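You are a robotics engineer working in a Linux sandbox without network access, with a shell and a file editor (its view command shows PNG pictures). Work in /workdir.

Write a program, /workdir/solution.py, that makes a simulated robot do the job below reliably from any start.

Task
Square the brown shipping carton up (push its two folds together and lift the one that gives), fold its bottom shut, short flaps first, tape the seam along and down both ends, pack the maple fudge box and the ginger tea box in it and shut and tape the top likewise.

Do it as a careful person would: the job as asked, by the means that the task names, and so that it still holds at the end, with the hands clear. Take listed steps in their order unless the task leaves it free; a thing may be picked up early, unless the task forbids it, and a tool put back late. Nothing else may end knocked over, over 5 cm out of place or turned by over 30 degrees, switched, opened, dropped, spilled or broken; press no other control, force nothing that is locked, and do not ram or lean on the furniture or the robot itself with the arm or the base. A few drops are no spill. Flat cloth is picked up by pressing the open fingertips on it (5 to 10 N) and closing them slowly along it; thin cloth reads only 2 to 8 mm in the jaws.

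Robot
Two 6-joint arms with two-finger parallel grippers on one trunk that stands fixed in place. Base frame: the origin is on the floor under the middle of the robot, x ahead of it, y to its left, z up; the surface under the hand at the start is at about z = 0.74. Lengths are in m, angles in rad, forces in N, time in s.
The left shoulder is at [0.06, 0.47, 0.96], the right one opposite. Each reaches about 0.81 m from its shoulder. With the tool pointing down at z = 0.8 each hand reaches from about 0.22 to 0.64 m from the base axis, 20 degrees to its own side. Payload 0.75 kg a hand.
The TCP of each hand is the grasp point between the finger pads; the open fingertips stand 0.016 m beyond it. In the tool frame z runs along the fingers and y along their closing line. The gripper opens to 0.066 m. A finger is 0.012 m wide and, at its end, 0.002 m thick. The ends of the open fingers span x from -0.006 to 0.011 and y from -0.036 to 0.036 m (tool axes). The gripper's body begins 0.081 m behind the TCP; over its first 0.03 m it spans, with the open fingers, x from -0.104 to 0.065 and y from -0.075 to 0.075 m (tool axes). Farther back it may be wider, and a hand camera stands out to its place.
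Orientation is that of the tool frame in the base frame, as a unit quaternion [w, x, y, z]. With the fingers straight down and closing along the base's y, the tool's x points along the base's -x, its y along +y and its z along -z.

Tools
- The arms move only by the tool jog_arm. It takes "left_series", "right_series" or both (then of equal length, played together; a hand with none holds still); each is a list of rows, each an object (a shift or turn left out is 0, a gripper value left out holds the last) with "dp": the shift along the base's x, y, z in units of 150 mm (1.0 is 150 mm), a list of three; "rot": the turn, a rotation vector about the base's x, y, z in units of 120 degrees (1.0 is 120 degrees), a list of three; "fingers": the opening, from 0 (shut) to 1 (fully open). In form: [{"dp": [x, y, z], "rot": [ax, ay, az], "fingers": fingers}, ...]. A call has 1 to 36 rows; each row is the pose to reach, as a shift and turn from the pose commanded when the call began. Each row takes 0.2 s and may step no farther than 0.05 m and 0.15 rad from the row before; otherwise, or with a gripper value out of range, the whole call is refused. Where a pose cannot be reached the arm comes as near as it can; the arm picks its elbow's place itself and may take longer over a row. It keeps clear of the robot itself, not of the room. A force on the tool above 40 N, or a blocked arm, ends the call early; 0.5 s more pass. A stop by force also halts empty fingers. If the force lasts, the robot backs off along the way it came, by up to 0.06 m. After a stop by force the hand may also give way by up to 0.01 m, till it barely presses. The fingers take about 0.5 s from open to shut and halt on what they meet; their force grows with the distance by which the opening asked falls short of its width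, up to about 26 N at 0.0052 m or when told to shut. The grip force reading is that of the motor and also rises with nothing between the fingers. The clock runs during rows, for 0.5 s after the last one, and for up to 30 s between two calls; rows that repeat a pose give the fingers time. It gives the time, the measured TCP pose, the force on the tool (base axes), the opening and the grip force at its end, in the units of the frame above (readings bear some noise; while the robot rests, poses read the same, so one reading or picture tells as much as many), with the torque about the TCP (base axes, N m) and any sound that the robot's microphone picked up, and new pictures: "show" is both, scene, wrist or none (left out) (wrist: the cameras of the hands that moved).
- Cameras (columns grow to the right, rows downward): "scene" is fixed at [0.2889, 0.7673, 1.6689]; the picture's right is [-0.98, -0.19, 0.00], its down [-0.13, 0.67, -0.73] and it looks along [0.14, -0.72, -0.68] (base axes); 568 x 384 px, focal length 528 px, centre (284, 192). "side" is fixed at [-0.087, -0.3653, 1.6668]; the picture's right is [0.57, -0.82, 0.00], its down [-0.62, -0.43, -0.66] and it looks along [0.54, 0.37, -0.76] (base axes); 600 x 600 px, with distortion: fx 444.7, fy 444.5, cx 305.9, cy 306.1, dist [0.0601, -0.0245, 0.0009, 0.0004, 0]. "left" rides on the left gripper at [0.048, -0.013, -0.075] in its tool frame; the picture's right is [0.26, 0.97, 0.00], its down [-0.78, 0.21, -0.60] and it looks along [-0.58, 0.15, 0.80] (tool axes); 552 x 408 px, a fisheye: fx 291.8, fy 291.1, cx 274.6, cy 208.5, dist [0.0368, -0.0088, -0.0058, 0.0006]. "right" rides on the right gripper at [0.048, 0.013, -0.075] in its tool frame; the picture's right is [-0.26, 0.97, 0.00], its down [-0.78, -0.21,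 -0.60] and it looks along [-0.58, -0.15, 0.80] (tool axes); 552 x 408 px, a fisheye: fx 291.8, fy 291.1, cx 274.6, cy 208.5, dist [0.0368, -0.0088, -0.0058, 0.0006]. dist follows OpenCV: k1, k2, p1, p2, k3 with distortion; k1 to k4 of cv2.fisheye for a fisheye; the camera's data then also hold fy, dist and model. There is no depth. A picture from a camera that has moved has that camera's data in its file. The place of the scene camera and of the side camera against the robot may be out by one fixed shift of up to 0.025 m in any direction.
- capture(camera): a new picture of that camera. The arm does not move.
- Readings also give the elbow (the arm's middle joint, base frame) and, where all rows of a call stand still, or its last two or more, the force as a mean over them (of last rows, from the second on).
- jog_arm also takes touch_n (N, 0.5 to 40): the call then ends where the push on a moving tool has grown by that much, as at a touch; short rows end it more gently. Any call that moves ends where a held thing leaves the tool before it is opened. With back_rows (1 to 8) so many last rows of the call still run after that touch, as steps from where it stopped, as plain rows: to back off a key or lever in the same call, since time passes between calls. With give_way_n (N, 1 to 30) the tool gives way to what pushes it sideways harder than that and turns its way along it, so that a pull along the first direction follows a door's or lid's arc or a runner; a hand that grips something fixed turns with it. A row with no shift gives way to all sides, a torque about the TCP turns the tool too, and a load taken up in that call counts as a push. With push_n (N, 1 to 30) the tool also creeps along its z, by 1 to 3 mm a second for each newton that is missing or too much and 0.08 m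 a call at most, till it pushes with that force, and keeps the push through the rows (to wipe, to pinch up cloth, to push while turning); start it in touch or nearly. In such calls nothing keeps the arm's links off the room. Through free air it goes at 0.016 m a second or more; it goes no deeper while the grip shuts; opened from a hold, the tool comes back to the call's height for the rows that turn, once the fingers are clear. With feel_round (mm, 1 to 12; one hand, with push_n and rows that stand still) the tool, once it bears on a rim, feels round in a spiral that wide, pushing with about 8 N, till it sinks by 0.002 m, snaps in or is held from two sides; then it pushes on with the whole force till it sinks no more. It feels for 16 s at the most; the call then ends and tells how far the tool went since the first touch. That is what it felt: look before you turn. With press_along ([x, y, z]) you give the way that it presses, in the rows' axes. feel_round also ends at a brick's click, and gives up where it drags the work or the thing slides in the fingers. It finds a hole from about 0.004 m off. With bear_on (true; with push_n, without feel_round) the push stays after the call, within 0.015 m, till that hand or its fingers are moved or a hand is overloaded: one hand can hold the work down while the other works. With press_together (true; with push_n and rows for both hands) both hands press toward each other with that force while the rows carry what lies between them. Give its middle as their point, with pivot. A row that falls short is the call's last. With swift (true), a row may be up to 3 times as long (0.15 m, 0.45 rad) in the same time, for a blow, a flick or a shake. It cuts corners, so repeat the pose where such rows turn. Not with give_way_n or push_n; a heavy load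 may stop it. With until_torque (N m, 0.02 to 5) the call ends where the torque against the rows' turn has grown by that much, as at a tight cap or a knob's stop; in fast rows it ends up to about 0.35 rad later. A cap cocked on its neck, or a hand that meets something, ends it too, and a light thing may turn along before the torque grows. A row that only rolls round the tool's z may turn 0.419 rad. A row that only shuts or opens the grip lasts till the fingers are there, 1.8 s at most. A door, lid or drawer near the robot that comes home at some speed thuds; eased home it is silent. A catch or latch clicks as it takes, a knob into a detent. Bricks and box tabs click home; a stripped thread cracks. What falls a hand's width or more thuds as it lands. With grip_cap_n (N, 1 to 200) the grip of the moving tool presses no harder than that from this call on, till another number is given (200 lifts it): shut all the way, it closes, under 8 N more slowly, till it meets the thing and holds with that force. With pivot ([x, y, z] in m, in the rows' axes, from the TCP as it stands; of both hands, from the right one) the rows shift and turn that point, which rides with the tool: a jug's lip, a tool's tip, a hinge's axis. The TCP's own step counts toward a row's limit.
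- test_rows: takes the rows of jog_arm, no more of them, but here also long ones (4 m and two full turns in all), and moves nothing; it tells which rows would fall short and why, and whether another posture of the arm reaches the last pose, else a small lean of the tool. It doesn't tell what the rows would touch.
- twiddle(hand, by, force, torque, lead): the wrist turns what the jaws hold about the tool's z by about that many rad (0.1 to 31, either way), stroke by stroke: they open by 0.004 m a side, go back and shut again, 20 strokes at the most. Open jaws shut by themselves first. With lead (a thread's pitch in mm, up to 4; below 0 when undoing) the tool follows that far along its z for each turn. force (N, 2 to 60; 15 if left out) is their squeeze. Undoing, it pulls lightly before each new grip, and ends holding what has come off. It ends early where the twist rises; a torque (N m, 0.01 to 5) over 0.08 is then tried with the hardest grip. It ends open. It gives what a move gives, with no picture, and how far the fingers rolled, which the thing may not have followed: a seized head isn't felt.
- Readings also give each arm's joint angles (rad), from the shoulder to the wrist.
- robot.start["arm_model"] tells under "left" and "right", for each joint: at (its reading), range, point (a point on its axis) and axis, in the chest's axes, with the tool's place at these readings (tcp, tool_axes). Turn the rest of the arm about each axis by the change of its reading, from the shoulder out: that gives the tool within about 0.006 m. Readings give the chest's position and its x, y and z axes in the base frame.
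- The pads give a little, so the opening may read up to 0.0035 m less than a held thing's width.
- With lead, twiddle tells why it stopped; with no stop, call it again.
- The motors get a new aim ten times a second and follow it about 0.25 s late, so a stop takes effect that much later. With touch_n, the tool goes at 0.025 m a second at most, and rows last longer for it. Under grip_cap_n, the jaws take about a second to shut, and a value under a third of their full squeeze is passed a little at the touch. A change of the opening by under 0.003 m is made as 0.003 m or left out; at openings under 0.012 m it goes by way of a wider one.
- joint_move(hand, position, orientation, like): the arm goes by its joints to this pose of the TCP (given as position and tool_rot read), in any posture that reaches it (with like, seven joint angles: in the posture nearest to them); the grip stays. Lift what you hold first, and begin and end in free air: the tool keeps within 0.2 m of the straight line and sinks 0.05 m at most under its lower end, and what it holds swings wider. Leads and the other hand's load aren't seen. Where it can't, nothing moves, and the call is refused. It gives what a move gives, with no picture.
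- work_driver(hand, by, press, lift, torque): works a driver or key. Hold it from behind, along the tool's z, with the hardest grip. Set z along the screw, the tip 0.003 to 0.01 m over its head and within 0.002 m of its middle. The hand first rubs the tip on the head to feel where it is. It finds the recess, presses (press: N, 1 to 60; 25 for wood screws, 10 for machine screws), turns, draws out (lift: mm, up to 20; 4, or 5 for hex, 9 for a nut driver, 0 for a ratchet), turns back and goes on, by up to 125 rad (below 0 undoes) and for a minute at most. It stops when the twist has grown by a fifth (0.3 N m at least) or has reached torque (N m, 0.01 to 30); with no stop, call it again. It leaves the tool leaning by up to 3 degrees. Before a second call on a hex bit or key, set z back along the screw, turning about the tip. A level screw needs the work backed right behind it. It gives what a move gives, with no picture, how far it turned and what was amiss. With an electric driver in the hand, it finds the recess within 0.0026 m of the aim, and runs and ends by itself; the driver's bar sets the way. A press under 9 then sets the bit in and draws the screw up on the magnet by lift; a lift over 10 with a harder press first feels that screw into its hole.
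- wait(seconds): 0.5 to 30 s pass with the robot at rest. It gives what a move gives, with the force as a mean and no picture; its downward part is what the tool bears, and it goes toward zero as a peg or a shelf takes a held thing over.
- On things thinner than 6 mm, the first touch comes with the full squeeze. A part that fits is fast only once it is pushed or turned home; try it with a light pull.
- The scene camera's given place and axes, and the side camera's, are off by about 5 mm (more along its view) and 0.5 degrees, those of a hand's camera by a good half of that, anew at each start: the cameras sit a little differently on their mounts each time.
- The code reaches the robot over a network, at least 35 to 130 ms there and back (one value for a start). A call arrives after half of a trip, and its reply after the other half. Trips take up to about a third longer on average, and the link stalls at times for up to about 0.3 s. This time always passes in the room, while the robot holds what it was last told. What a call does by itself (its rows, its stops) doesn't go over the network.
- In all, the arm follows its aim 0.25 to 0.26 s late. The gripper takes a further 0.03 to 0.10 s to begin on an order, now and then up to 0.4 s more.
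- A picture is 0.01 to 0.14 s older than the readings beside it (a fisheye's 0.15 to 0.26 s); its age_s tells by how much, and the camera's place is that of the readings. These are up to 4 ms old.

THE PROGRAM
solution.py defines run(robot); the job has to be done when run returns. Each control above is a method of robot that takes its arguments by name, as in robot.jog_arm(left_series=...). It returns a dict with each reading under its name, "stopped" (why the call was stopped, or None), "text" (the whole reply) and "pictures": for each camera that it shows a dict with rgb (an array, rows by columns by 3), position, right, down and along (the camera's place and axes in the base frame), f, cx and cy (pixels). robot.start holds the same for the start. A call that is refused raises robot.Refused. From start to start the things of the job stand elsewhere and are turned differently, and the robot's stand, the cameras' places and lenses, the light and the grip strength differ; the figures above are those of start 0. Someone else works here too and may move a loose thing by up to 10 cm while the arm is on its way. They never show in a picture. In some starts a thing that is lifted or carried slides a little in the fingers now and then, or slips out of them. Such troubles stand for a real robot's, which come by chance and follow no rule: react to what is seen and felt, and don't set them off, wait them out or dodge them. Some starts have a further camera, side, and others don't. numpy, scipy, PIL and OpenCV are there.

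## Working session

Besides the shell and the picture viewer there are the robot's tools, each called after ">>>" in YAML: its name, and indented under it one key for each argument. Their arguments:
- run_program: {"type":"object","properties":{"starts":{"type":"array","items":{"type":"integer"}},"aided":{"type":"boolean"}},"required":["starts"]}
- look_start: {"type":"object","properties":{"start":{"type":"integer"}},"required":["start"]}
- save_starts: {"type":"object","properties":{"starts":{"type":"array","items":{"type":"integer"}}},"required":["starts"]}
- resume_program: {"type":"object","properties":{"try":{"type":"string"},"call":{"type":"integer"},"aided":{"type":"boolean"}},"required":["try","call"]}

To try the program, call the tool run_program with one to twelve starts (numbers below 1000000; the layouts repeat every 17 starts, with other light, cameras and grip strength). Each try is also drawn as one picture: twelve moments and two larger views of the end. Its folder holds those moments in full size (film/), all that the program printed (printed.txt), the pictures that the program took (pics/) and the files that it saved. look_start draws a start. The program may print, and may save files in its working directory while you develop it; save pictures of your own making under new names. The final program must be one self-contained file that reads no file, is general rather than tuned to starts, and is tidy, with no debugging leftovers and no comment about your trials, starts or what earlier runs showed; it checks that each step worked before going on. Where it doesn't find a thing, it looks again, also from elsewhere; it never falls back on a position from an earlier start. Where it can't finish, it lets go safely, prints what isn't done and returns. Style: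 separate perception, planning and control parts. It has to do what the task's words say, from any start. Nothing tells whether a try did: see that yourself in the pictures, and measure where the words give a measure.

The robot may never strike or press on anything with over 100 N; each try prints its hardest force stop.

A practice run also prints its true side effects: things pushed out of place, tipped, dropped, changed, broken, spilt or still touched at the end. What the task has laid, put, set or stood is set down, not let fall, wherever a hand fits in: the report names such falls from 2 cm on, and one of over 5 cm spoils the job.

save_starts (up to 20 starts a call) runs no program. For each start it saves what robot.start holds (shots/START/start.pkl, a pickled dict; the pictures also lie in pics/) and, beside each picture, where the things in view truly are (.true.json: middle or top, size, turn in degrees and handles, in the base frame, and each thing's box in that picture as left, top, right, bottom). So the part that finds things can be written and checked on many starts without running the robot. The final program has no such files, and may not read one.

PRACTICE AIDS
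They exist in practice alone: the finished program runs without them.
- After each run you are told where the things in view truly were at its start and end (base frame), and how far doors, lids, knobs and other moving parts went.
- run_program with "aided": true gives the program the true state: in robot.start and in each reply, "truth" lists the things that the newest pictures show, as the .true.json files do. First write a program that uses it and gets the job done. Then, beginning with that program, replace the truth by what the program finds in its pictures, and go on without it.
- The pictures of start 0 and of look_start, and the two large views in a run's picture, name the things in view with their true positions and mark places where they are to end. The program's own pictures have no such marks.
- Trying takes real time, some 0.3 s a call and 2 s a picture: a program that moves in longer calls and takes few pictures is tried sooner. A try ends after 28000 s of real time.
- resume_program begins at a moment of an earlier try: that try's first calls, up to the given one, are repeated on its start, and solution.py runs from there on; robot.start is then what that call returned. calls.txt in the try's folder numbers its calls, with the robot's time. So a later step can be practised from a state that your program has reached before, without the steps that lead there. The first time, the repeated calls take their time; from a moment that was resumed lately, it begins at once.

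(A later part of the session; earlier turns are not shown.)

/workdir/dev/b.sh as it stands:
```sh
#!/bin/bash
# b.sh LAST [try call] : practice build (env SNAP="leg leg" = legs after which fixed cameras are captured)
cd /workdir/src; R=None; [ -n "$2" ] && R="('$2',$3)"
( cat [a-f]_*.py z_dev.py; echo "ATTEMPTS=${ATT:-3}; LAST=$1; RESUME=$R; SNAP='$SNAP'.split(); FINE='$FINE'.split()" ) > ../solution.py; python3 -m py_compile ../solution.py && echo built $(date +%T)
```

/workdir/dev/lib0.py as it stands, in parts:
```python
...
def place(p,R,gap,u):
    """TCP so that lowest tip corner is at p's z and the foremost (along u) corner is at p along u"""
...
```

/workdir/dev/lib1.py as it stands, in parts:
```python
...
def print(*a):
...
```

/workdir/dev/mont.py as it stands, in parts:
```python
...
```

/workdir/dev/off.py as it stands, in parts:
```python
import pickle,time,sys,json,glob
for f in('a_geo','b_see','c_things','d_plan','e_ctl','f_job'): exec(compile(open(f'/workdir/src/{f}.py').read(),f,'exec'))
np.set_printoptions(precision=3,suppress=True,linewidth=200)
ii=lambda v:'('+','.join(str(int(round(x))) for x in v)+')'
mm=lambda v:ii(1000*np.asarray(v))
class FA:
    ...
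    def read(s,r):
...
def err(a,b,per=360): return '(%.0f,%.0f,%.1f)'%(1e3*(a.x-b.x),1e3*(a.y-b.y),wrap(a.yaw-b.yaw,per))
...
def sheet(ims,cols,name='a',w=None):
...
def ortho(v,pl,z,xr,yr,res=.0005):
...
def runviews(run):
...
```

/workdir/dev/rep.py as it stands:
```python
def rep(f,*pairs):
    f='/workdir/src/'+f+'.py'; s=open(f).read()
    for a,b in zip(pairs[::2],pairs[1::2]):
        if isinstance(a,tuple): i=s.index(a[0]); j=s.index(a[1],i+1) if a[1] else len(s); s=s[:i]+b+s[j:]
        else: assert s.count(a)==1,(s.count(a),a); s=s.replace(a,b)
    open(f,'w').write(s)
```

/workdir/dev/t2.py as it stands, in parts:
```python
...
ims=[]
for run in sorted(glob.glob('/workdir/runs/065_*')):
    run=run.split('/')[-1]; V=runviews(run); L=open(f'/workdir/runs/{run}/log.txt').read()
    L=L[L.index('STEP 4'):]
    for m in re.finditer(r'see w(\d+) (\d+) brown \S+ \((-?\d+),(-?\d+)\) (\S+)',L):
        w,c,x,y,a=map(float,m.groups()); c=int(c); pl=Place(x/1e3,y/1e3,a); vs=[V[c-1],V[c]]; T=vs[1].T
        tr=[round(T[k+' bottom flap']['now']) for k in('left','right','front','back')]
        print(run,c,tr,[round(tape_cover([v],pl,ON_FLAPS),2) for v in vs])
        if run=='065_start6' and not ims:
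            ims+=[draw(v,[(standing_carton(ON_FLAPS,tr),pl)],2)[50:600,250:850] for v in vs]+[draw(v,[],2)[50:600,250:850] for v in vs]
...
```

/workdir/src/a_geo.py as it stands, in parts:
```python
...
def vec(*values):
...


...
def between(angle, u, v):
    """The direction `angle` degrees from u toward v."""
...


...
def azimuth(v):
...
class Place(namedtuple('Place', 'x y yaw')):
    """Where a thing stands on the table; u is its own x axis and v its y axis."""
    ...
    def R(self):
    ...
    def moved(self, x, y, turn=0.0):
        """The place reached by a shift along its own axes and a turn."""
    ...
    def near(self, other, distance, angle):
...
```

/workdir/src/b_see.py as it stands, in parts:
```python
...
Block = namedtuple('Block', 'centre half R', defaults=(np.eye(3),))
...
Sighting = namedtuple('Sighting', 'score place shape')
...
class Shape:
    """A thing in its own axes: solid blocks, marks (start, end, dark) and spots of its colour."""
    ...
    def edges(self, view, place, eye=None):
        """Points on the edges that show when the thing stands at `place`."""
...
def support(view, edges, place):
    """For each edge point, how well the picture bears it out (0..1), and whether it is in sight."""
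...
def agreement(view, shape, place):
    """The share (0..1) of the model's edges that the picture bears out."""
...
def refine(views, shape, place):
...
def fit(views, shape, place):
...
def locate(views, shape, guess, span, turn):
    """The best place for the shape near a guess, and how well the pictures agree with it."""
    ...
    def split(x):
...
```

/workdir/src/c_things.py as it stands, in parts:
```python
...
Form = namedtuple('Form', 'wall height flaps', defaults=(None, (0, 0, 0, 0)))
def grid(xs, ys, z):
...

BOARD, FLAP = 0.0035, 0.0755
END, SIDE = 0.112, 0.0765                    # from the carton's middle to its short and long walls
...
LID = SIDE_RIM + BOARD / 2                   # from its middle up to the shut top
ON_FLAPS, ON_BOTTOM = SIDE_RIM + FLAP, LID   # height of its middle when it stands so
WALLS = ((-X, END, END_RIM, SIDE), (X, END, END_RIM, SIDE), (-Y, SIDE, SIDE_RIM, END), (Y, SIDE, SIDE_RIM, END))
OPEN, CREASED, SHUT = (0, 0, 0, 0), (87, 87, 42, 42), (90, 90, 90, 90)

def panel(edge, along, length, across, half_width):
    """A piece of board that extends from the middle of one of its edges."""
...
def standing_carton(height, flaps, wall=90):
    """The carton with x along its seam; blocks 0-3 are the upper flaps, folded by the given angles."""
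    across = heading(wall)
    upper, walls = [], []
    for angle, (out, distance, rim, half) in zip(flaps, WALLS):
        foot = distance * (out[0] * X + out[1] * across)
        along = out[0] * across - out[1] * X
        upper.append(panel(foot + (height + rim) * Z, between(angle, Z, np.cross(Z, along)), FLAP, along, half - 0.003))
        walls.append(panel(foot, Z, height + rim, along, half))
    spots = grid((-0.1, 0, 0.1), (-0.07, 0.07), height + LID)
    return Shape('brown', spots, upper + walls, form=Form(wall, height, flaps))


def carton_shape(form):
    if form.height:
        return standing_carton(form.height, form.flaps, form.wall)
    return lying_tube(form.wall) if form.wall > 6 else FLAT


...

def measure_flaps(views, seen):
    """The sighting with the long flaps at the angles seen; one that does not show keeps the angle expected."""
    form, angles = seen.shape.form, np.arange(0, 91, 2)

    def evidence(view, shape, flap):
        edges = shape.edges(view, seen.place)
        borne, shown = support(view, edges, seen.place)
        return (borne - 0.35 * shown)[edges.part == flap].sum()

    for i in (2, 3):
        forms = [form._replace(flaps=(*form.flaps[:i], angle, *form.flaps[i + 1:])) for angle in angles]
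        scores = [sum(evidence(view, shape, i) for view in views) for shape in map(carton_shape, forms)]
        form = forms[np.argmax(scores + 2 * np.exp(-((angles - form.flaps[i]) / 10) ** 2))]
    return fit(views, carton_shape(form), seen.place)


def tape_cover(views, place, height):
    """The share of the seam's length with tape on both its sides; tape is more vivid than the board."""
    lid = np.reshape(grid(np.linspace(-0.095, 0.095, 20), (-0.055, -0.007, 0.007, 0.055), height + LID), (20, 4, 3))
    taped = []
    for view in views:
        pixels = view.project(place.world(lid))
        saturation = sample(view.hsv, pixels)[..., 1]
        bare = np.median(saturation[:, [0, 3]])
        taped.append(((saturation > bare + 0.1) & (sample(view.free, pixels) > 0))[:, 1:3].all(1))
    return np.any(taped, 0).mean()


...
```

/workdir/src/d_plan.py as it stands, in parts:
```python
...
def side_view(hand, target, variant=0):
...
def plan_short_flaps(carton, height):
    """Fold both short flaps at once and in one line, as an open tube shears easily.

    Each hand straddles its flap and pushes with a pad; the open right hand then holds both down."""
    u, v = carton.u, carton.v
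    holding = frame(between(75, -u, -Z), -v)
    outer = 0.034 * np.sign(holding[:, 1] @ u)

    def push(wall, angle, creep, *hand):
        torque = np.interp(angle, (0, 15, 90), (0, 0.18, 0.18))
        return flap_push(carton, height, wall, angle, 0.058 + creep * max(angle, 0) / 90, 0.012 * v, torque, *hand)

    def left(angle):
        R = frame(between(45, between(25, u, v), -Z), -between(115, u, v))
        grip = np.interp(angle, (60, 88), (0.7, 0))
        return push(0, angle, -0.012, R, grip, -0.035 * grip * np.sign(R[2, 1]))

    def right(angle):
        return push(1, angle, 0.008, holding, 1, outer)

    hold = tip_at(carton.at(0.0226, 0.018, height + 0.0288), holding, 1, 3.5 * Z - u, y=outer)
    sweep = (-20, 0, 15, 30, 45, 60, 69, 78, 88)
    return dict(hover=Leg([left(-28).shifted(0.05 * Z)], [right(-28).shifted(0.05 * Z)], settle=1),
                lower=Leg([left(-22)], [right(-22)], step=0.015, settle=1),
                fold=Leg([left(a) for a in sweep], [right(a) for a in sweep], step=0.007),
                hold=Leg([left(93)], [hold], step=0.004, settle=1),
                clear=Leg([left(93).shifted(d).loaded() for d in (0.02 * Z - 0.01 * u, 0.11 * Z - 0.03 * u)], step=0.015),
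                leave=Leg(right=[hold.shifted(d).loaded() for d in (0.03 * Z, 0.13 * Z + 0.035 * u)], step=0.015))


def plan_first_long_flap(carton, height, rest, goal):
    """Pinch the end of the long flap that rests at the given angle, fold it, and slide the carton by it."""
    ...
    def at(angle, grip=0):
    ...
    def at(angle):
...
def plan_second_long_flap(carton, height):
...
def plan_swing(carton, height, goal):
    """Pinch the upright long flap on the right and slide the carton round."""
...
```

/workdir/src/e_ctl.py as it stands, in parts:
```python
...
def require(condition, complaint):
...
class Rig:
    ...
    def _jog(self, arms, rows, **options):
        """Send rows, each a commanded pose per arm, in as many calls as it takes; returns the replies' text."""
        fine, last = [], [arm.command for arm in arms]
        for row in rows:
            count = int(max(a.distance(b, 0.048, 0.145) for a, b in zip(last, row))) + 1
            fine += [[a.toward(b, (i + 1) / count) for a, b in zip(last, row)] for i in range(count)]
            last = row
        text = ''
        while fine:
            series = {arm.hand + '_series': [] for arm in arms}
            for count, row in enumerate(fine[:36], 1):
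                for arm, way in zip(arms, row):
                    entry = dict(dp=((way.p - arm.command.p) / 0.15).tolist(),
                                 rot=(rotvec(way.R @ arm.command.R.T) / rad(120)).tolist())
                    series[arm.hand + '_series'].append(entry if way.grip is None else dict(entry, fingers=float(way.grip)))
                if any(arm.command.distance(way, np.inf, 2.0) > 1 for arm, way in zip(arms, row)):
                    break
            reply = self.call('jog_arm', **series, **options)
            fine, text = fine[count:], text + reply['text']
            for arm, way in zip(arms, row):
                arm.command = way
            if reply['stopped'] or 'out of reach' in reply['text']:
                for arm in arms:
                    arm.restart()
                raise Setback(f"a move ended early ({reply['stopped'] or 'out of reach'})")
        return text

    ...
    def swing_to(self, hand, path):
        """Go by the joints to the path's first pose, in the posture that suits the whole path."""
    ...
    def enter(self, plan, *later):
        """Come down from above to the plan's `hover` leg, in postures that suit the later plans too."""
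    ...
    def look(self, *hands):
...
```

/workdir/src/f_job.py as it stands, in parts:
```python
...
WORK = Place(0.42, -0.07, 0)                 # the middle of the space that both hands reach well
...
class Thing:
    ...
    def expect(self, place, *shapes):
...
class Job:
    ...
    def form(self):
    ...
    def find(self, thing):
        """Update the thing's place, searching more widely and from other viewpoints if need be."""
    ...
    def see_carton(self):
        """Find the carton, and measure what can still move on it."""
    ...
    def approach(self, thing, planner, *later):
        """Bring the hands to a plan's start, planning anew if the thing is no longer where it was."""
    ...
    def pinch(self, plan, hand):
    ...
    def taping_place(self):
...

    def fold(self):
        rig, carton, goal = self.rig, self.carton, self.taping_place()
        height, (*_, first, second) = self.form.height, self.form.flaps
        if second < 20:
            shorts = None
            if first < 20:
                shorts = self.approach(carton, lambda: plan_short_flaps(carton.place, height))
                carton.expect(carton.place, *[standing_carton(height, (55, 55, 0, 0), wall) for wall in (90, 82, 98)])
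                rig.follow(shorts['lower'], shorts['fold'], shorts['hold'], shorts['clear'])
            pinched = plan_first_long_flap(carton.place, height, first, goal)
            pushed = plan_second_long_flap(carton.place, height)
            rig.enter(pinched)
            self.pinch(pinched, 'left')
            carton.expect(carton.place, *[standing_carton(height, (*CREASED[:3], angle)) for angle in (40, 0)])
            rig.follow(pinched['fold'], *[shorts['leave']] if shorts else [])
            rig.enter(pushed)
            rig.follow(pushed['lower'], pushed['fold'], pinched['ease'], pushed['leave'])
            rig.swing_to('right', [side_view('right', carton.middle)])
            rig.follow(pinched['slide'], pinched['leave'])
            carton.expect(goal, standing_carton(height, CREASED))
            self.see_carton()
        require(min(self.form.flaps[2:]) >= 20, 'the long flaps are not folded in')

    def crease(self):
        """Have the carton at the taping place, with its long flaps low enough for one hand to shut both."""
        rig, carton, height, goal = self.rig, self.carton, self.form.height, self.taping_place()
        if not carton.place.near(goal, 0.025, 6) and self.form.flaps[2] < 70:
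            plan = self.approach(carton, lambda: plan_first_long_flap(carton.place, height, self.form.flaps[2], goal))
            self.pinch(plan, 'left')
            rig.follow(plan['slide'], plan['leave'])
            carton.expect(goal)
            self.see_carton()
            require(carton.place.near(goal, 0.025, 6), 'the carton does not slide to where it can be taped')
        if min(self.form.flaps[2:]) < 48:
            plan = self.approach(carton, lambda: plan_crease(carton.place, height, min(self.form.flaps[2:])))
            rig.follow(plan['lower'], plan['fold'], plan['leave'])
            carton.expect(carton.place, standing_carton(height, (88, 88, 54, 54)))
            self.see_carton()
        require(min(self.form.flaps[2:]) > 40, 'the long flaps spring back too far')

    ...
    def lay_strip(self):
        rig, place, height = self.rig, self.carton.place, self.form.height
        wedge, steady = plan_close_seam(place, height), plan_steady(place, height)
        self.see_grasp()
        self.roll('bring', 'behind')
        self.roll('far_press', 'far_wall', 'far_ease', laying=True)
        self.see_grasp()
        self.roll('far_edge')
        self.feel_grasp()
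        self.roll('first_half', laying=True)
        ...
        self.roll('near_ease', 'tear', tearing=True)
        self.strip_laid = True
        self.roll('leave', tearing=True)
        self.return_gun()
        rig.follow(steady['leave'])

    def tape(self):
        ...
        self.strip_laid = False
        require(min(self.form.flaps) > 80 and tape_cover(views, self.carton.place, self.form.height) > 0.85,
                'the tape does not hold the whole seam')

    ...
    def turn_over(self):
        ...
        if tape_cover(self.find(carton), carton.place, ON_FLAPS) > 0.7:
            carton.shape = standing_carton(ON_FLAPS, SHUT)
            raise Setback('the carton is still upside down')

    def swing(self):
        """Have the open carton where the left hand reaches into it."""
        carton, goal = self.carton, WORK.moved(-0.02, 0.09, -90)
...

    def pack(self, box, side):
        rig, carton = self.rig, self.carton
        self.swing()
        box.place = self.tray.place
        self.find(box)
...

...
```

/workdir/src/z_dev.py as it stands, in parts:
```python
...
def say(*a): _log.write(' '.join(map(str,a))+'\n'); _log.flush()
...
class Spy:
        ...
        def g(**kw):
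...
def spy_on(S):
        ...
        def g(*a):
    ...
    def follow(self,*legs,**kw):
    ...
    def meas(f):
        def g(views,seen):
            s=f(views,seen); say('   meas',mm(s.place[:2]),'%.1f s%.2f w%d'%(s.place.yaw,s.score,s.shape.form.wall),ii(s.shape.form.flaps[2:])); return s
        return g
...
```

View /workdir/v/a.png

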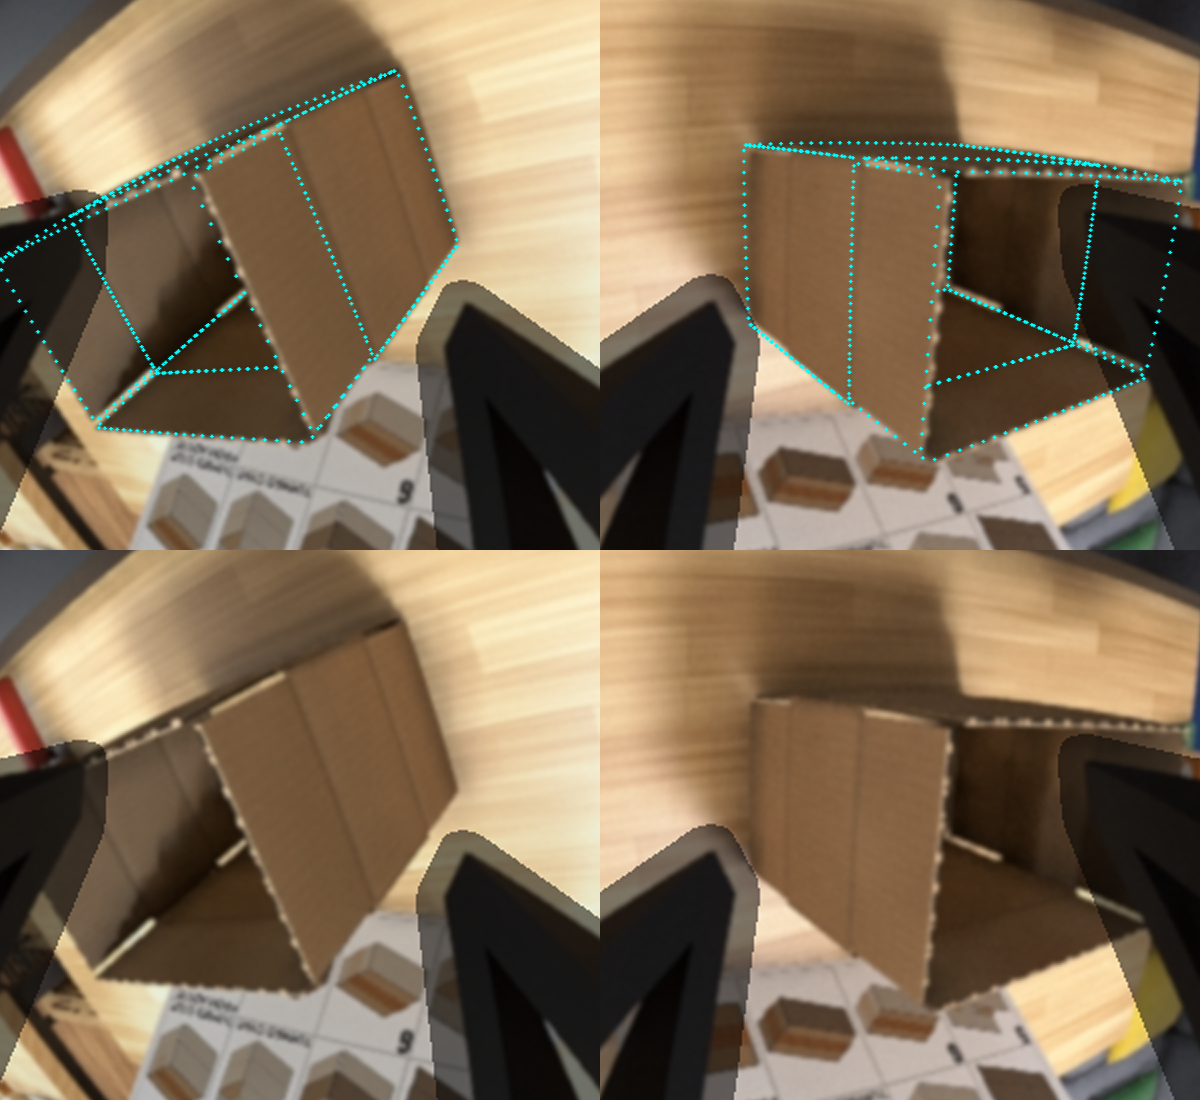

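```bash
cd /workdir/dev && sed -i "s/if run=='065_start6' and not ims:/if run=='065_start6' and c==191:/; s/^        print(run,c,tr.*//; s/ims+=\[draw.*/ims+=[draw(v,[(standing_carton(ON_FLAPS,tr),pl)],2)[80:520,250:800] for v in vs]/" t2.py && python3 t2.py
```

```text
2 (7,8,7,7,7,10,10,9,9,15,22,26,18,21,14,6,10,22,13,10)
2 (8,12,15,17,19,19,19,19,19,18,16,13,9,6,4,4,3,3,3,3)
3 (21,22,22,22,22,20,20,18,14,11,7,4,2,1,1,1,1,1,1,2)
3 (1,1,1,1,1,1,2,3,4,6,10,19,8,1,1,2,1,2,17,17)
```

View /workdir/v/a.png

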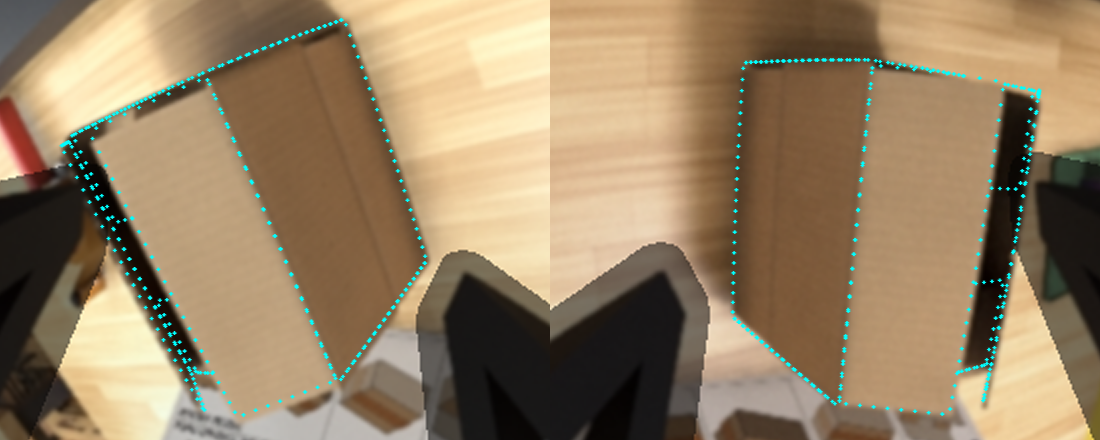

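```bash
cd /workdir/dev && cat > t3.py <<'E'
exec(open('off.py').read())
import re
D=[]
for run in sorted(glob.glob('/workdir/runs/065_*')):
    run=run.split('/')[-1]; V=runviews(run); L=open(f'/workdir/runs/{run}/log.txt').read()
    L=L[L.index('STEP 4'):]; k=0
    for m in re.finditer(r'see w(\d+) (\d+) brown \S+ \((-?\d+),(-?\d+)\) (\S+)',L):
        w,c,x,y,a=map(float,m.groups()); c=int(c); pl=Place(x/1e3,y/1e3,a); vs=[V[c-1],V[c]]; T=vs[1].T
        tr=[round(T[k+' bottom flap']['now']) for k in('left','right','front','back')]
        k+=1
        if tr[2]<80 and k<=3: D.append((run,c,vs,pl,tr))
angles=np.arange(0,91,2)
def shp(f,ext,off):
    s=standing_carton(ON_FLAPS,f)
    for i in range(4):
        b=s.blocks[i]; n=b.R[:,2]*np.sign(b.R[:,2]@(WALLS[i][0]+Z))
        s.blocks[i]=Block(b.centre+b.R[:,0]*ext/2+off*n,b.half+(ext/2,0,0),b.R)
    return s
for ext,off in((0,0),(.0015,0),(.003,0),(.0015,.0015)):
    out=[]
    for run,c,vs,pl,tr in D:
        pl=refine(vs,shp(tr,ext,off),pl)
        for i in(2,3):
            sc=[]
            for ang in angles:
                f=list(tr); f[i]=ang; sh=shp(f,ext,off); t=0
                for v in vs: e=sh.edges(v,pl); b,s=support(v,e,pl); t+=(b-.35*s)[e.part==i].sum()
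                sc.append(t)
            sc=np.array(sc); d=abs(angles-tr[i]); out.append(sc[d<=4].max()-sc[d>8].max())
    print(ext,off,ii(out),np.mean([agreement(v,shp(tr,ext,off),refine(vs,shp(tr,ext,off),pl)) for run,c,vs,pl,tr in D for v in vs]))
E
python3 t3.py; sed -n '/STEP 4/,/SETBACK/p' /workdir/runs/065_start3/log.txt | cut -c1-150
```

```text
0 0 (20,34,18,2,16,1,30,35,18,4,14,4,23,34,16,11,21,0,17,35,7,38,20,29,15,5,16,1,24,35,15,1,10,-1) 0.6101083638350516
0.0015 0 (19,35,16,6,24,7,29,33,16,10,23,10,24,29,9,16,24,11,16,34,11,39,21,33,14,4,19,10,28,38,14,6,15,5) 0.625128200992751
0.003 0 (18,30,9,8,25,12,28,27,9,14,28,16,24,26,-5,16,15,16,16,29,14,34,21,30,9,3,27,15,27,30,5,12,23,16) 0.6226216503209793
0.0015 0.0015 (14,30,12,9,25,1,27,31,14,12,24,6,24,27,9,14,20,13,13,30,17,38,17,25,8,8,20,5,24,31,12,5,16,3) 0.6232727093192174
STEP 4 stand it bottom up call 121 t 186 cpu 22
   approach 126 (0,-1) -0.1 (36)
    127 pinch r(1,3,7)g3.6 C(406,-85,818) az-89 w94 b(0,0,0,-6) t 
    128 tip r(1,-3,-2)g2.4 C(412,-59,876) az-90 w88 b(0,0,0,-1) t(0,0,1,0) 
    129 land r(5,-4,4)g2.4 C(415,-52,866) az-90 w88 b t(0,0,1,1) 
    130 leave r(1,-2,0)g33.2  
  see w91 136 brown 0.03 (410,-57) -90.6 s0.58 
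   meas (410,-55) -90.5 s0.61 w89 (0,0)
   meas (410,-55) -90.5 s0.61 w89 (0,0)
STEP 5 fold the bottom shut call 136 t 217 cpu 27
   approach 143 (-1,0) 0.1 (49,45)
    145 lower l(-1,1,1)g46.0 r(1,1,0)g66.0  
    146 fold l(1,-2,-3)g0.0 r(3,-3,-1)g66.0 C(413,-46,866) az-88 w87 b(92,89,0,0) t(0,0,2,0) 
    148 hold l(-2,0,-1)g0.0 r(2,-3,-2)g66.0 C(413,-46,866) az-87 w87 b(95,103,0,0) t(0,0,2,0) 
    149 clear l(-4,-3,2)g0.0 C(413,-46,866) az-87 w87 b(52,102,0,0) t(0,0,2,0) 
    153 pinch l(0,-2,-3)g2.4 C(416,-47,866) az-90 w89 b(52,100,0,0) t(0,0,2,0) 
    ! 154 stopped in row 19 (left hand): the arm was blocked; the commanded pose is now the measured one
    154 fold l(0,0,0)g21.2 C(436,-54,870) az-107 w92 b(53,99,8,0) t(-7,3,2,16) 
SETBACK 154 Setback while trying to fold the bottom shut: a move ended early (stopped in row 19 (left hand): the arm was blocked; the commanded pose i
```

```bash
cd /workdir && grep -h " hold \| clear l.*b(" runs/065_*/log.txt | grep -v "w1[0-9][0-9]" | cut -c1-130; grep -c "0.0156" src/d_plan.py; cat dev/last.sh
```

```text
    162 hold l(0,0,0)g0.0 r(0,-1,-2)g65.1 C(408,-48,866) az-88 w87 b(95,102,0,0) t(0,0,2,0) 
    163 clear l(-2,-2,5)g0.0 C(408,-48,866) az-88 w87 b(95,101,0,0) t(0,0,2,0) 
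SETBACK 270 Setback while trying to tape the bottom: the tape does not hold the whole seam
    172 hold l(-1,0,-2)g0.0 r(1,-1,-2)g65.8 C(407,-42,866) az-88 w87 b(96,104,0,1) t(0,0,2,0) 
    173 clear l(-2,-2,3)g0.0 C(407,-42,866) az-88 w87 b(87,103,0,1) t(0,0,2,0) 
SETBACK 280 Setback while trying to tape the bottom: the tape does not hold the whole seam
    162 hold l(-1,0,-1)g0.0 r(2,-1,-2)g66.0 C(412,-50,866) az-87 w87 b(94,99,0,0) t(0,0,2,0) 
    163 clear l(-2,-2,4)g0.0 C(412,-50,866) az-87 w87 b(93,98,0,0) t(0,0,2,0) 
SETBACK 317 Setback while trying to tape the bottom: the tape does not hold the whole seam
    148 hold l(-2,0,-1)g0.0 r(2,-3,-2)g66.0 C(413,-46,866) az-87 w87 b(95,103,0,0) t(0,0,2,0) 
    149 clear l(-4,-3,2)g0.0 C(413,-46,866) az-87 w87 b(52,102,0,0) t(0,0,2,0) 
    177 hold l(-4,-2,-7)g0.0 r(1,-2,-3)g65.6 C(437,-48,866) az-116 w88 b(100,103,1,0) t(-1,1,1,5) 
    178 clear l(-1,0,-1)g0.0 C(436,-48,866) az-116 w88 b(54,103,1,0) t(-1,1,1,5) 
    178 hold l(-1,0,-3)g0.0 r(0,-1,-3)g65.8 C(410,-54,866) az-89 w87 b(97,102,0,0) t(0,0,2,0) 
    179 clear l(1,-2,5)g0.0 C(411,-54,866) az-89 w87 b(94,100,0,0) t(0,0,2,0) 
SETBACK 315 Setback while trying to tape the bottom: the tape does not hold the whole seam
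    146 hold l(-1,1,-1)g0.0 r(1,-2,-4)g65.7 C(401,-52,866) az-88 w87 b(95,102,0,0) t(0,0,2,0) 
0
#!/bin/bash
# last.sh [n pics for montage] [cols] [width]
cd /workdir/runs; d=$(ls -d */ | tail -1); ln -sfn /workdir/runs/$d /workdir/L; echo $d $(date +%T); ls $d/pics/*.png 2>/dev/null | tail -14 | xargs -r -n1 basename | sed 's/.png//' | tr '\n' ' '; echo; cut -c1-220 $d/log.txt
[ -n "$1" ] && python3 /workdir/dev/mont.py a ${2:-3} ${3:-480} $(ls $d/pics/*.png | tail -$1); true
```

```bash
cd /workdir/dev && cp -r ../src ../src_065 && python3 - <<'E'
from rep import rep
rep('c_things',
"""        upper.append(panel(foot + (height + rim) * Z, between(angle, Z, np.cross(Z, along)), FLAP, along, half - 0.003))""",
"""        flap = between(angle, Z, np.cross(Z, along))
        upper.append(panel(foot + (height + rim) * Z, flap, FLAP + BOARD / 2, along, half - 0.003))""",
'''def measure_flaps(views, seen):
    """The sighting with the long flaps at the angles seen; one that does not show keeps the angle expected."""''',
'''def measure_flaps(views, seen, flaps=(2, 3)):
    """The sighting with these flaps at the angles seen; one that does not show keeps the angle expected."""''',
"    for i in (2, 3):\n","    for i in flaps:\n",
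'''def tape_cover(views, place, height):
    """The share of the seam's length with tape on both its sides; tape is more vivid than the board."""''',
'''def tape_cover(views, place, height):
    """The share of a flat lid's seam with tape on both its sides; tape is more vivid than the board."""''',
"    return np.any(taped, 0).mean()","    return np.any(taped, 0).mean() if np.all(taped, 0).mean() > 0.4 else 0.0",
'''def carton_shape(form):''','''def taped_carton(height):
    top = height + LID
    box = Block(vec(0, 0, top / 2), vec(END + BOARD / 2, SIDE + BOARD / 2, top / 2))
    strip = [((-END, y, top), (END, y, top), False) for y in (-TAPE_WIDTH / 2, TAPE_WIDTH / 2)]
    return Shape('brown', grid((-0.1, 0, 0.1), (-0.07, 0.07), top), [box], strip, Form(90, height, SHUT))


def carton_shape(form):''',
"BOARD, FLAP = 0.0035, 0.0755","BOARD, FLAP, TAPE_WIDTH = 0.0035, 0.0755, 0.048")
rep('e_ctl',"text + reply['text']","text + reply['text'] + '\\n'")
rep('d_plan',"carton.at(0.0226, 0.018","carton.at(0.0156, 0.018","push(0, angle, -0.012,","push(0, angle, -0.017,")
rep('z_dev',"""        def g(views,seen):
            s=f(views,seen); say('   meas',mm(s.place[:2]),'%.1f s%.2f w%d'%(s.place.yaw,s.score,s.shape.form.wall),ii(s.shape.form.flaps[2:])); return s""",
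"""        def g(views,seen,*a):
            s=f(views,seen,*a); say('   meas',mm(s.place[:2]),'%.1f s%.2f w%d'%(s.place.yaw,s.score,s.shape.form.wall),ii(s.shape.form.flaps)); return s""")
E
cat > t1.py <<'E'
exec(open('off.py').read())
ims=[]
for run,calls,pl in (('065_start0',(269,270),Place(.429,-.066,-5.3)),('065_start10',(316,317),Place(.413,-.063,-1.7)),('065_start5',(314,315),Place(.43,-.067,-4)),('065_start1',(279,280),Place(.426,-.067,-3))):
    V=runviews(run); vs=[V[c] for c in calls]; sh=taped_carton(ON_FLAPS); s=locate(vs,sh,pl,.03,12)
    sh.marks=[]; s2=locate(vs,sh,pl,.03,12); T=vs[1].T
    o=(vec(*T['front bottom flap']['pivot'])+T['front top flap']['pivot'])/2; u=vec(*T['back wall']['pivot'])-T['left wall']['pivot']; tp=Place(*((o+T['back wall']['centre'])/2)[:2],azimuth(u))
    print(run,s.score,err(s.place,tp),s2.score,err(s2.place,tp),T['left wall']['now'])
    ims+=[ortho(vs[1],s2.place,ON_FLAPS+LID,(-.13,.13),(-.09,.09))]
sheet(ims,2)
E
python3 t1.py
```

```text
065_start0 0.4861949601809671 (1,2,-0.3) 0.5344035396167299 (1,2,-0.4) 88.1
065_start10 0.5530170887928803 (-3,2,0.9) 0.6095813537326169 (-3,1,0.7) 89.9
065_start5 0.5325546206605803 (-3,6,0.8) 0.5947413666852426 (-0,5,-0.7) 87.7
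065_start1 0.5501854918752224 (0,-1,0.1) 0.6100081021245304 (0,-1,0.1) 88.0
```

View /workdir/v/a.png

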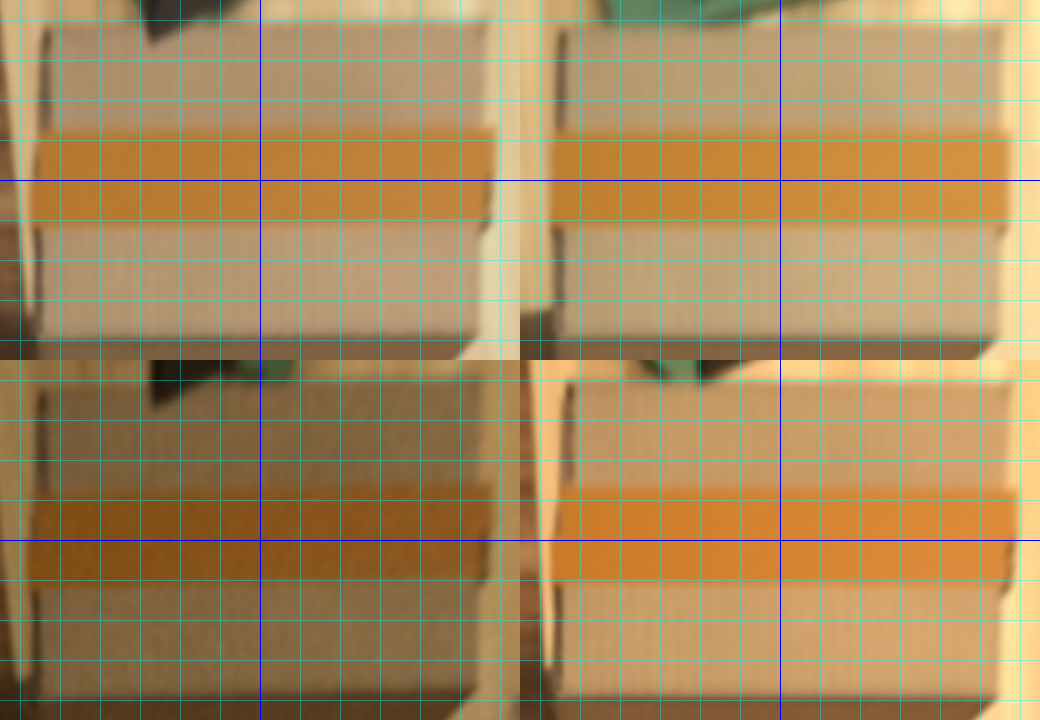

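```bash
cd /workdir/dev && python3 - <<'E'
from rep import rep
rep('c_things',
("def taped_carton(height):","def carton_shape"),'''def taped_carton(height):
    top = height + LID
    box = Block(vec(0, 0, top / 2), vec(END + BOARD / 2, SIDE + BOARD / 2, top / 2))
    return Shape('brown', grid((-0.1, 0, 0.1), (-0.07, 0.07), top), [box], form=Form(90, height, SHUT))


''',
"BOARD, FLAP, TAPE_WIDTH = 0.0035, 0.0755, 0.048","BOARD, FLAP = 0.0035, 0.0755",
"""    form, angles = seen.shape.form, np.arange(0, 91, 2)
""","""    form, angles = seen.shape.form, np.arange(0, 91, 2)
    if tape_cover(views, seen.place, form.height):
        return fit(views, taped_carton(form.height), seen.place)
""")
rep('f_job',
("    def fold(self):","    def crease"),'''    def swing(self, goal, tolerance):
        """Have the open carton at this place."""
        carton = self.carton
        if not carton.place.near(goal, tolerance, 8):
            plan = self.approach(carton, lambda: plan_swing(carton.place, self.form.height, goal))
            self.pinch(plan, 'right')
            self.rig.follow(plan['slide'], plan['leave'])
            carton.expect(goal)
            self.find(carton)
        require(carton.place.near(goal, tolerance, 8), 'the open carton does not slide into reach')

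    def fold_short_flaps(self):
        """Returns the leg by which the right hand, which holds them down, lets them go."""
        carton, height = self.carton, self.form.height
        self.swing(WORK.moved(-0.01, 0.05, -90), 0.07)
        plan = self.approach(carton, lambda: plan_short_flaps(carton.place, height))
        carton.expect(carton.place, *[standing_carton(height, (55, 55, 0, 0), wall) for wall in (90, 82, 98)])
        self.rig.follow(plan['lower'], plan['fold'], plan['hold'], plan['clear'])
        return plan['leave']

    def fold(self):
        rig, carton, goal = self.rig, self.carton, self.taping_place()
        height, (*_, first, second) = self.form.height, self.form.flaps
        if second < 20:
            release = [self.fold_short_flaps()] if first < 20 else []
            pinched = plan_first_long_flap(carton.place, height, first, goal)
            pushed = plan_second_long_flap(carton.place, height)
            rig.enter(pinched)
            if release:
                held = measure_flaps(rig.look('left'), Sighting(1, carton.place, standing_carton(height, HELD)), [0])
                require(held.shape.form.flaps[0] > -75, 'a short flap has sprung up again')
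            self.pinch(pinched, 'left')
            carton.expect(carton.place, *[standing_carton(height, (*CREASED[:3], angle)) for angle in (40, 0)])
            rig.follow(pinched['fold'], *release)
            rig.enter(pushed)
            rig.follow(pushed['lower'], pushed['fold'], pinched['ease'], pushed['leave'])
            rig.swing_to('right', [side_view('right', carton.middle)])
            rig.follow(pinched['slide'], pinched['leave'])
            carton.expect(goal, standing_carton(height, CREASED))
            self.see_carton()
        require(min(self.form.flaps[2:]) >= 20, 'the long flaps are not folded in')

''',
('''    def swing(self):
''',"    def pack("),"",
"        self.swing()\n","        self.swing(WORK.moved(-0.02, 0.09, -90), 0.02)\n",
"""        require(min(self.form.flaps) > 80 and tape_cover(views, self.carton.place, self.form.height) > 0.85,
                'the tape does not hold the whole seam')""",
"""        require(tape_cover(views, self.carton.place, self.form.height) > 0.85, 'the tape does not hold the whole seam')""",
"""        self.strip_laid = True
""","""        self.strip_laid = True
        self.carton.expect(place, taped_carton(height))
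""",
"carton.shape = standing_carton(ON_FLAPS, SHUT)","carton.shape = taped_carton(ON_FLAPS)")
rep('c_things',"OPEN, CREASED, SHUT = (0, 0, 0, 0), (87","OPEN, HELD, CREASED, SHUT = (0, 0, 0, 0), (90, 90, 0, 0), (87")
E
cat ../src/a_geo.py | sed -n 60,210p; ./b.sh 12
```

```text
    c, s = np.cos(a), np.sin(a)
    return np.array([[c, 0, s], [0, 1, 0], [-s, 0, c]])


def rot_z(a):
    c, s = np.cos(a), np.sin(a)
    return np.array([[c, -s, 0], [s, c, 0], [0, 0, 1]])


def frame(z, x):
    """Axes with the given z and with x as near as possible to the given one."""
    z = unit(z)
    x = unit(x - z * (x @ z))
    return np.c_[x, np.cross(z, x), z]


class Way(namedtuple('Way', 'p R grip load', defaults=(None, None))):
    """A tool pose, with the opening (0..1) and the load expected on the tool; None keeps the last."""

    def shifted(self, d):
        return self._replace(p=self.p + d)

    def turned(self, about, axis, angle):
        Q = rot(axis * rad(angle))
        return self._replace(p=about + Q @ (self.p - about), R=Q @ self.R)

    def backed(self, distance):
        return self.shifted(-distance * self.R[:, 2])

    def opened(self, grip):
        return self._replace(grip=grip)

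    def loaded(self, load=ZERO):
        return self._replace(load=load)

    def toward(self, other, t):
        R = rot(t * rotvec(other.R @ self.R.T)) @ self.R
        return other._replace(p=self.p + t * (other.p - self.p), R=R)

    def distance(self, other, step, turn):
        """How many steps of that length or turn lie between the poses."""
        return max(norm(other.p - self.p) / step, norm(rotvec(other.R @ self.R.T)) / turn)


class Place(namedtuple('Place', 'x y yaw')):
    """Where a thing stands on the table; u is its own x axis and v its y axis."""

    @property
    def p(self):
        return vec(self.x, self.y, TABLE)

    @property
    def R(self):
        return rot_z(rad(self.yaw))

    @property
    def u(self):
        return heading(self.yaw)

    @property
    def v(self):
        return heading(self.yaw + 90)

    def at(self, x, y, z=0.0):
        return self.p + self.R @ vec(x, y, z)

    def world(self, points):
        return points @ self.R.T + self.p

    def local(self, points):
        return (points - self.p) @ self.R

    def moved(self, x, y, turn=0.0):
        """The place reached by a shift along its own axes and a turn."""
        return Place(*self.at(x, y)[:2], self.yaw + turn)

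    def toward(self, other, t):
        return Place(*(np.array(self) + t * (np.array(other) - self)))

    def near(self, other, distance, angle):
        return norm(self.p - other.p) < distance and abs(wrap(self.yaw - other.yaw)) < angle


TABLE = 0.74
SHOULDER = {'left': vec(0.06, 0.47, 0.96), 'right': vec(0.06, -0.47, 0.96)}
SENSE = {'left': -1, 'right': 1}
UPPER_ARM, FOREARM, HAND, OPENING = vec(0.06, 0, 0.3), 0.3, 0.1997, 0.066
Q_MIN = vec(-3.05, -1.81, 0.04, -3.05, -1.83, -3.05)
Q_MAX = vec(3.05, 1.22, 3.1, 3.05, 2.19, 3.05)


def forward(hand, q):
    s = SENSE[hand]
    base, fore = rot_z(s * q[0]), rot_y(q[1] + q[2])
    R = base @ fore @ rot_z(s * q[3]) @ rot_y(q[4]) @ rot_z(s * q[5])
    wrist = base @ (rot_y(q[1]) @ UPPER_ARM + FOREARM * fore[:, 2])
    return Way(SHOULDER[hand] + wrist + HAND * R[:, 2], R)


def reach(hand, way):
    return norm(way.backed(HAND).p - SHOULDER[hand])


def flip_wrist(q):
    return vec(*q[:3], wrap(q[3] + np.pi, 2 * np.pi), -q[4], wrap(q[5] + np.pi, 2 * np.pi))


def inverse(hand, way, near=None):
    s = SENSE[hand]
    wrist = way.backed(HAND).p - SHOULDER[hand]
    upper = norm(UPPER_ARM)
    d = min(norm(wrist), upper + FOREARM - 0.001)
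    swing = np.arctan2(wrist[1], wrist[0])
    elbow = np.arccos((d * d - upper ** 2 - FOREARM ** 2) / (2 * upper * FOREARM))
    lean = (np.arctan2(norm(wrist[:2]), wrist[2])
            - np.arctan2(FOREARM * np.sin(elbow), upper + FOREARM * np.cos(elbow)))
    crank = np.arctan2(UPPER_ARM[0], UPPER_ARM[2])
    M = (rot_z(swing) @ rot_y(lean + elbow)).T @ way.R
    q = vec(s * swing, lean - crank, elbow + crank, s * np.arctan2(M[1, 2], M[0, 2]),
            np.arccos(np.clip(M[2, 2], -1, 1)), s * np.arctan2(M[2, 1], -M[2, 0]))
    return q if near is None else min(q, flip_wrist(q), key=lambda c: norm(c - near))


def jacobian(hand, q):
    s = SENSE[hand]
    base = rot_z(s * q[0])
    fore = base @ rot_y(q[1] + q[2])
    twist = fore @ rot_z(s * q[3])
    z = (twist @ rot_y(q[4]))[:, 2]
    elbow = base @ rot_y(q[1]) @ UPPER_ARM
    wrist = elbow + FOREARM * fore[:, 2]
    axes = np.array([s * Z, base[:, 1], base[:, 1], s * fore[:, 2], twist[:, 1], s * z])
    levers = wrist + HAND * z - np.array([ZERO, ZERO, elbow, wrist, wrist, wrist])
    return np.c_[np.cross(axes, levers), axes].T


def posture(hand, path, near):
    """The joints to begin a path with, and the margin (rad) kept from limits and singularity."""
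    options = []
    first = inverse(hand, path[0])
    for q in (first, flip_wrist(first)):
        joints = [q]
        for a, b in zip(path, path[1:]):
            for t in np.linspace(0, 1, int(a.distance(b, 0.02, 0.1)) + 2)[1:]:
                joints.append(inverse(hand, a.toward(b, t), joints[-1]))
        joints = np.array(joints)
        margin = min((joints - Q_MIN).min(), (Q_MAX - joints).min(), abs(joints[:, 4]).min() - 0.1)
        if abs(np.diff(joints, axis=0)).max(initial=0) > 1:
            margin = -1
        options.append((q, margin))
    return max(options, key=lambda o: min(o[1], 0.25) - 0.01 * norm(o[0] - near))
built 21:45:52
```

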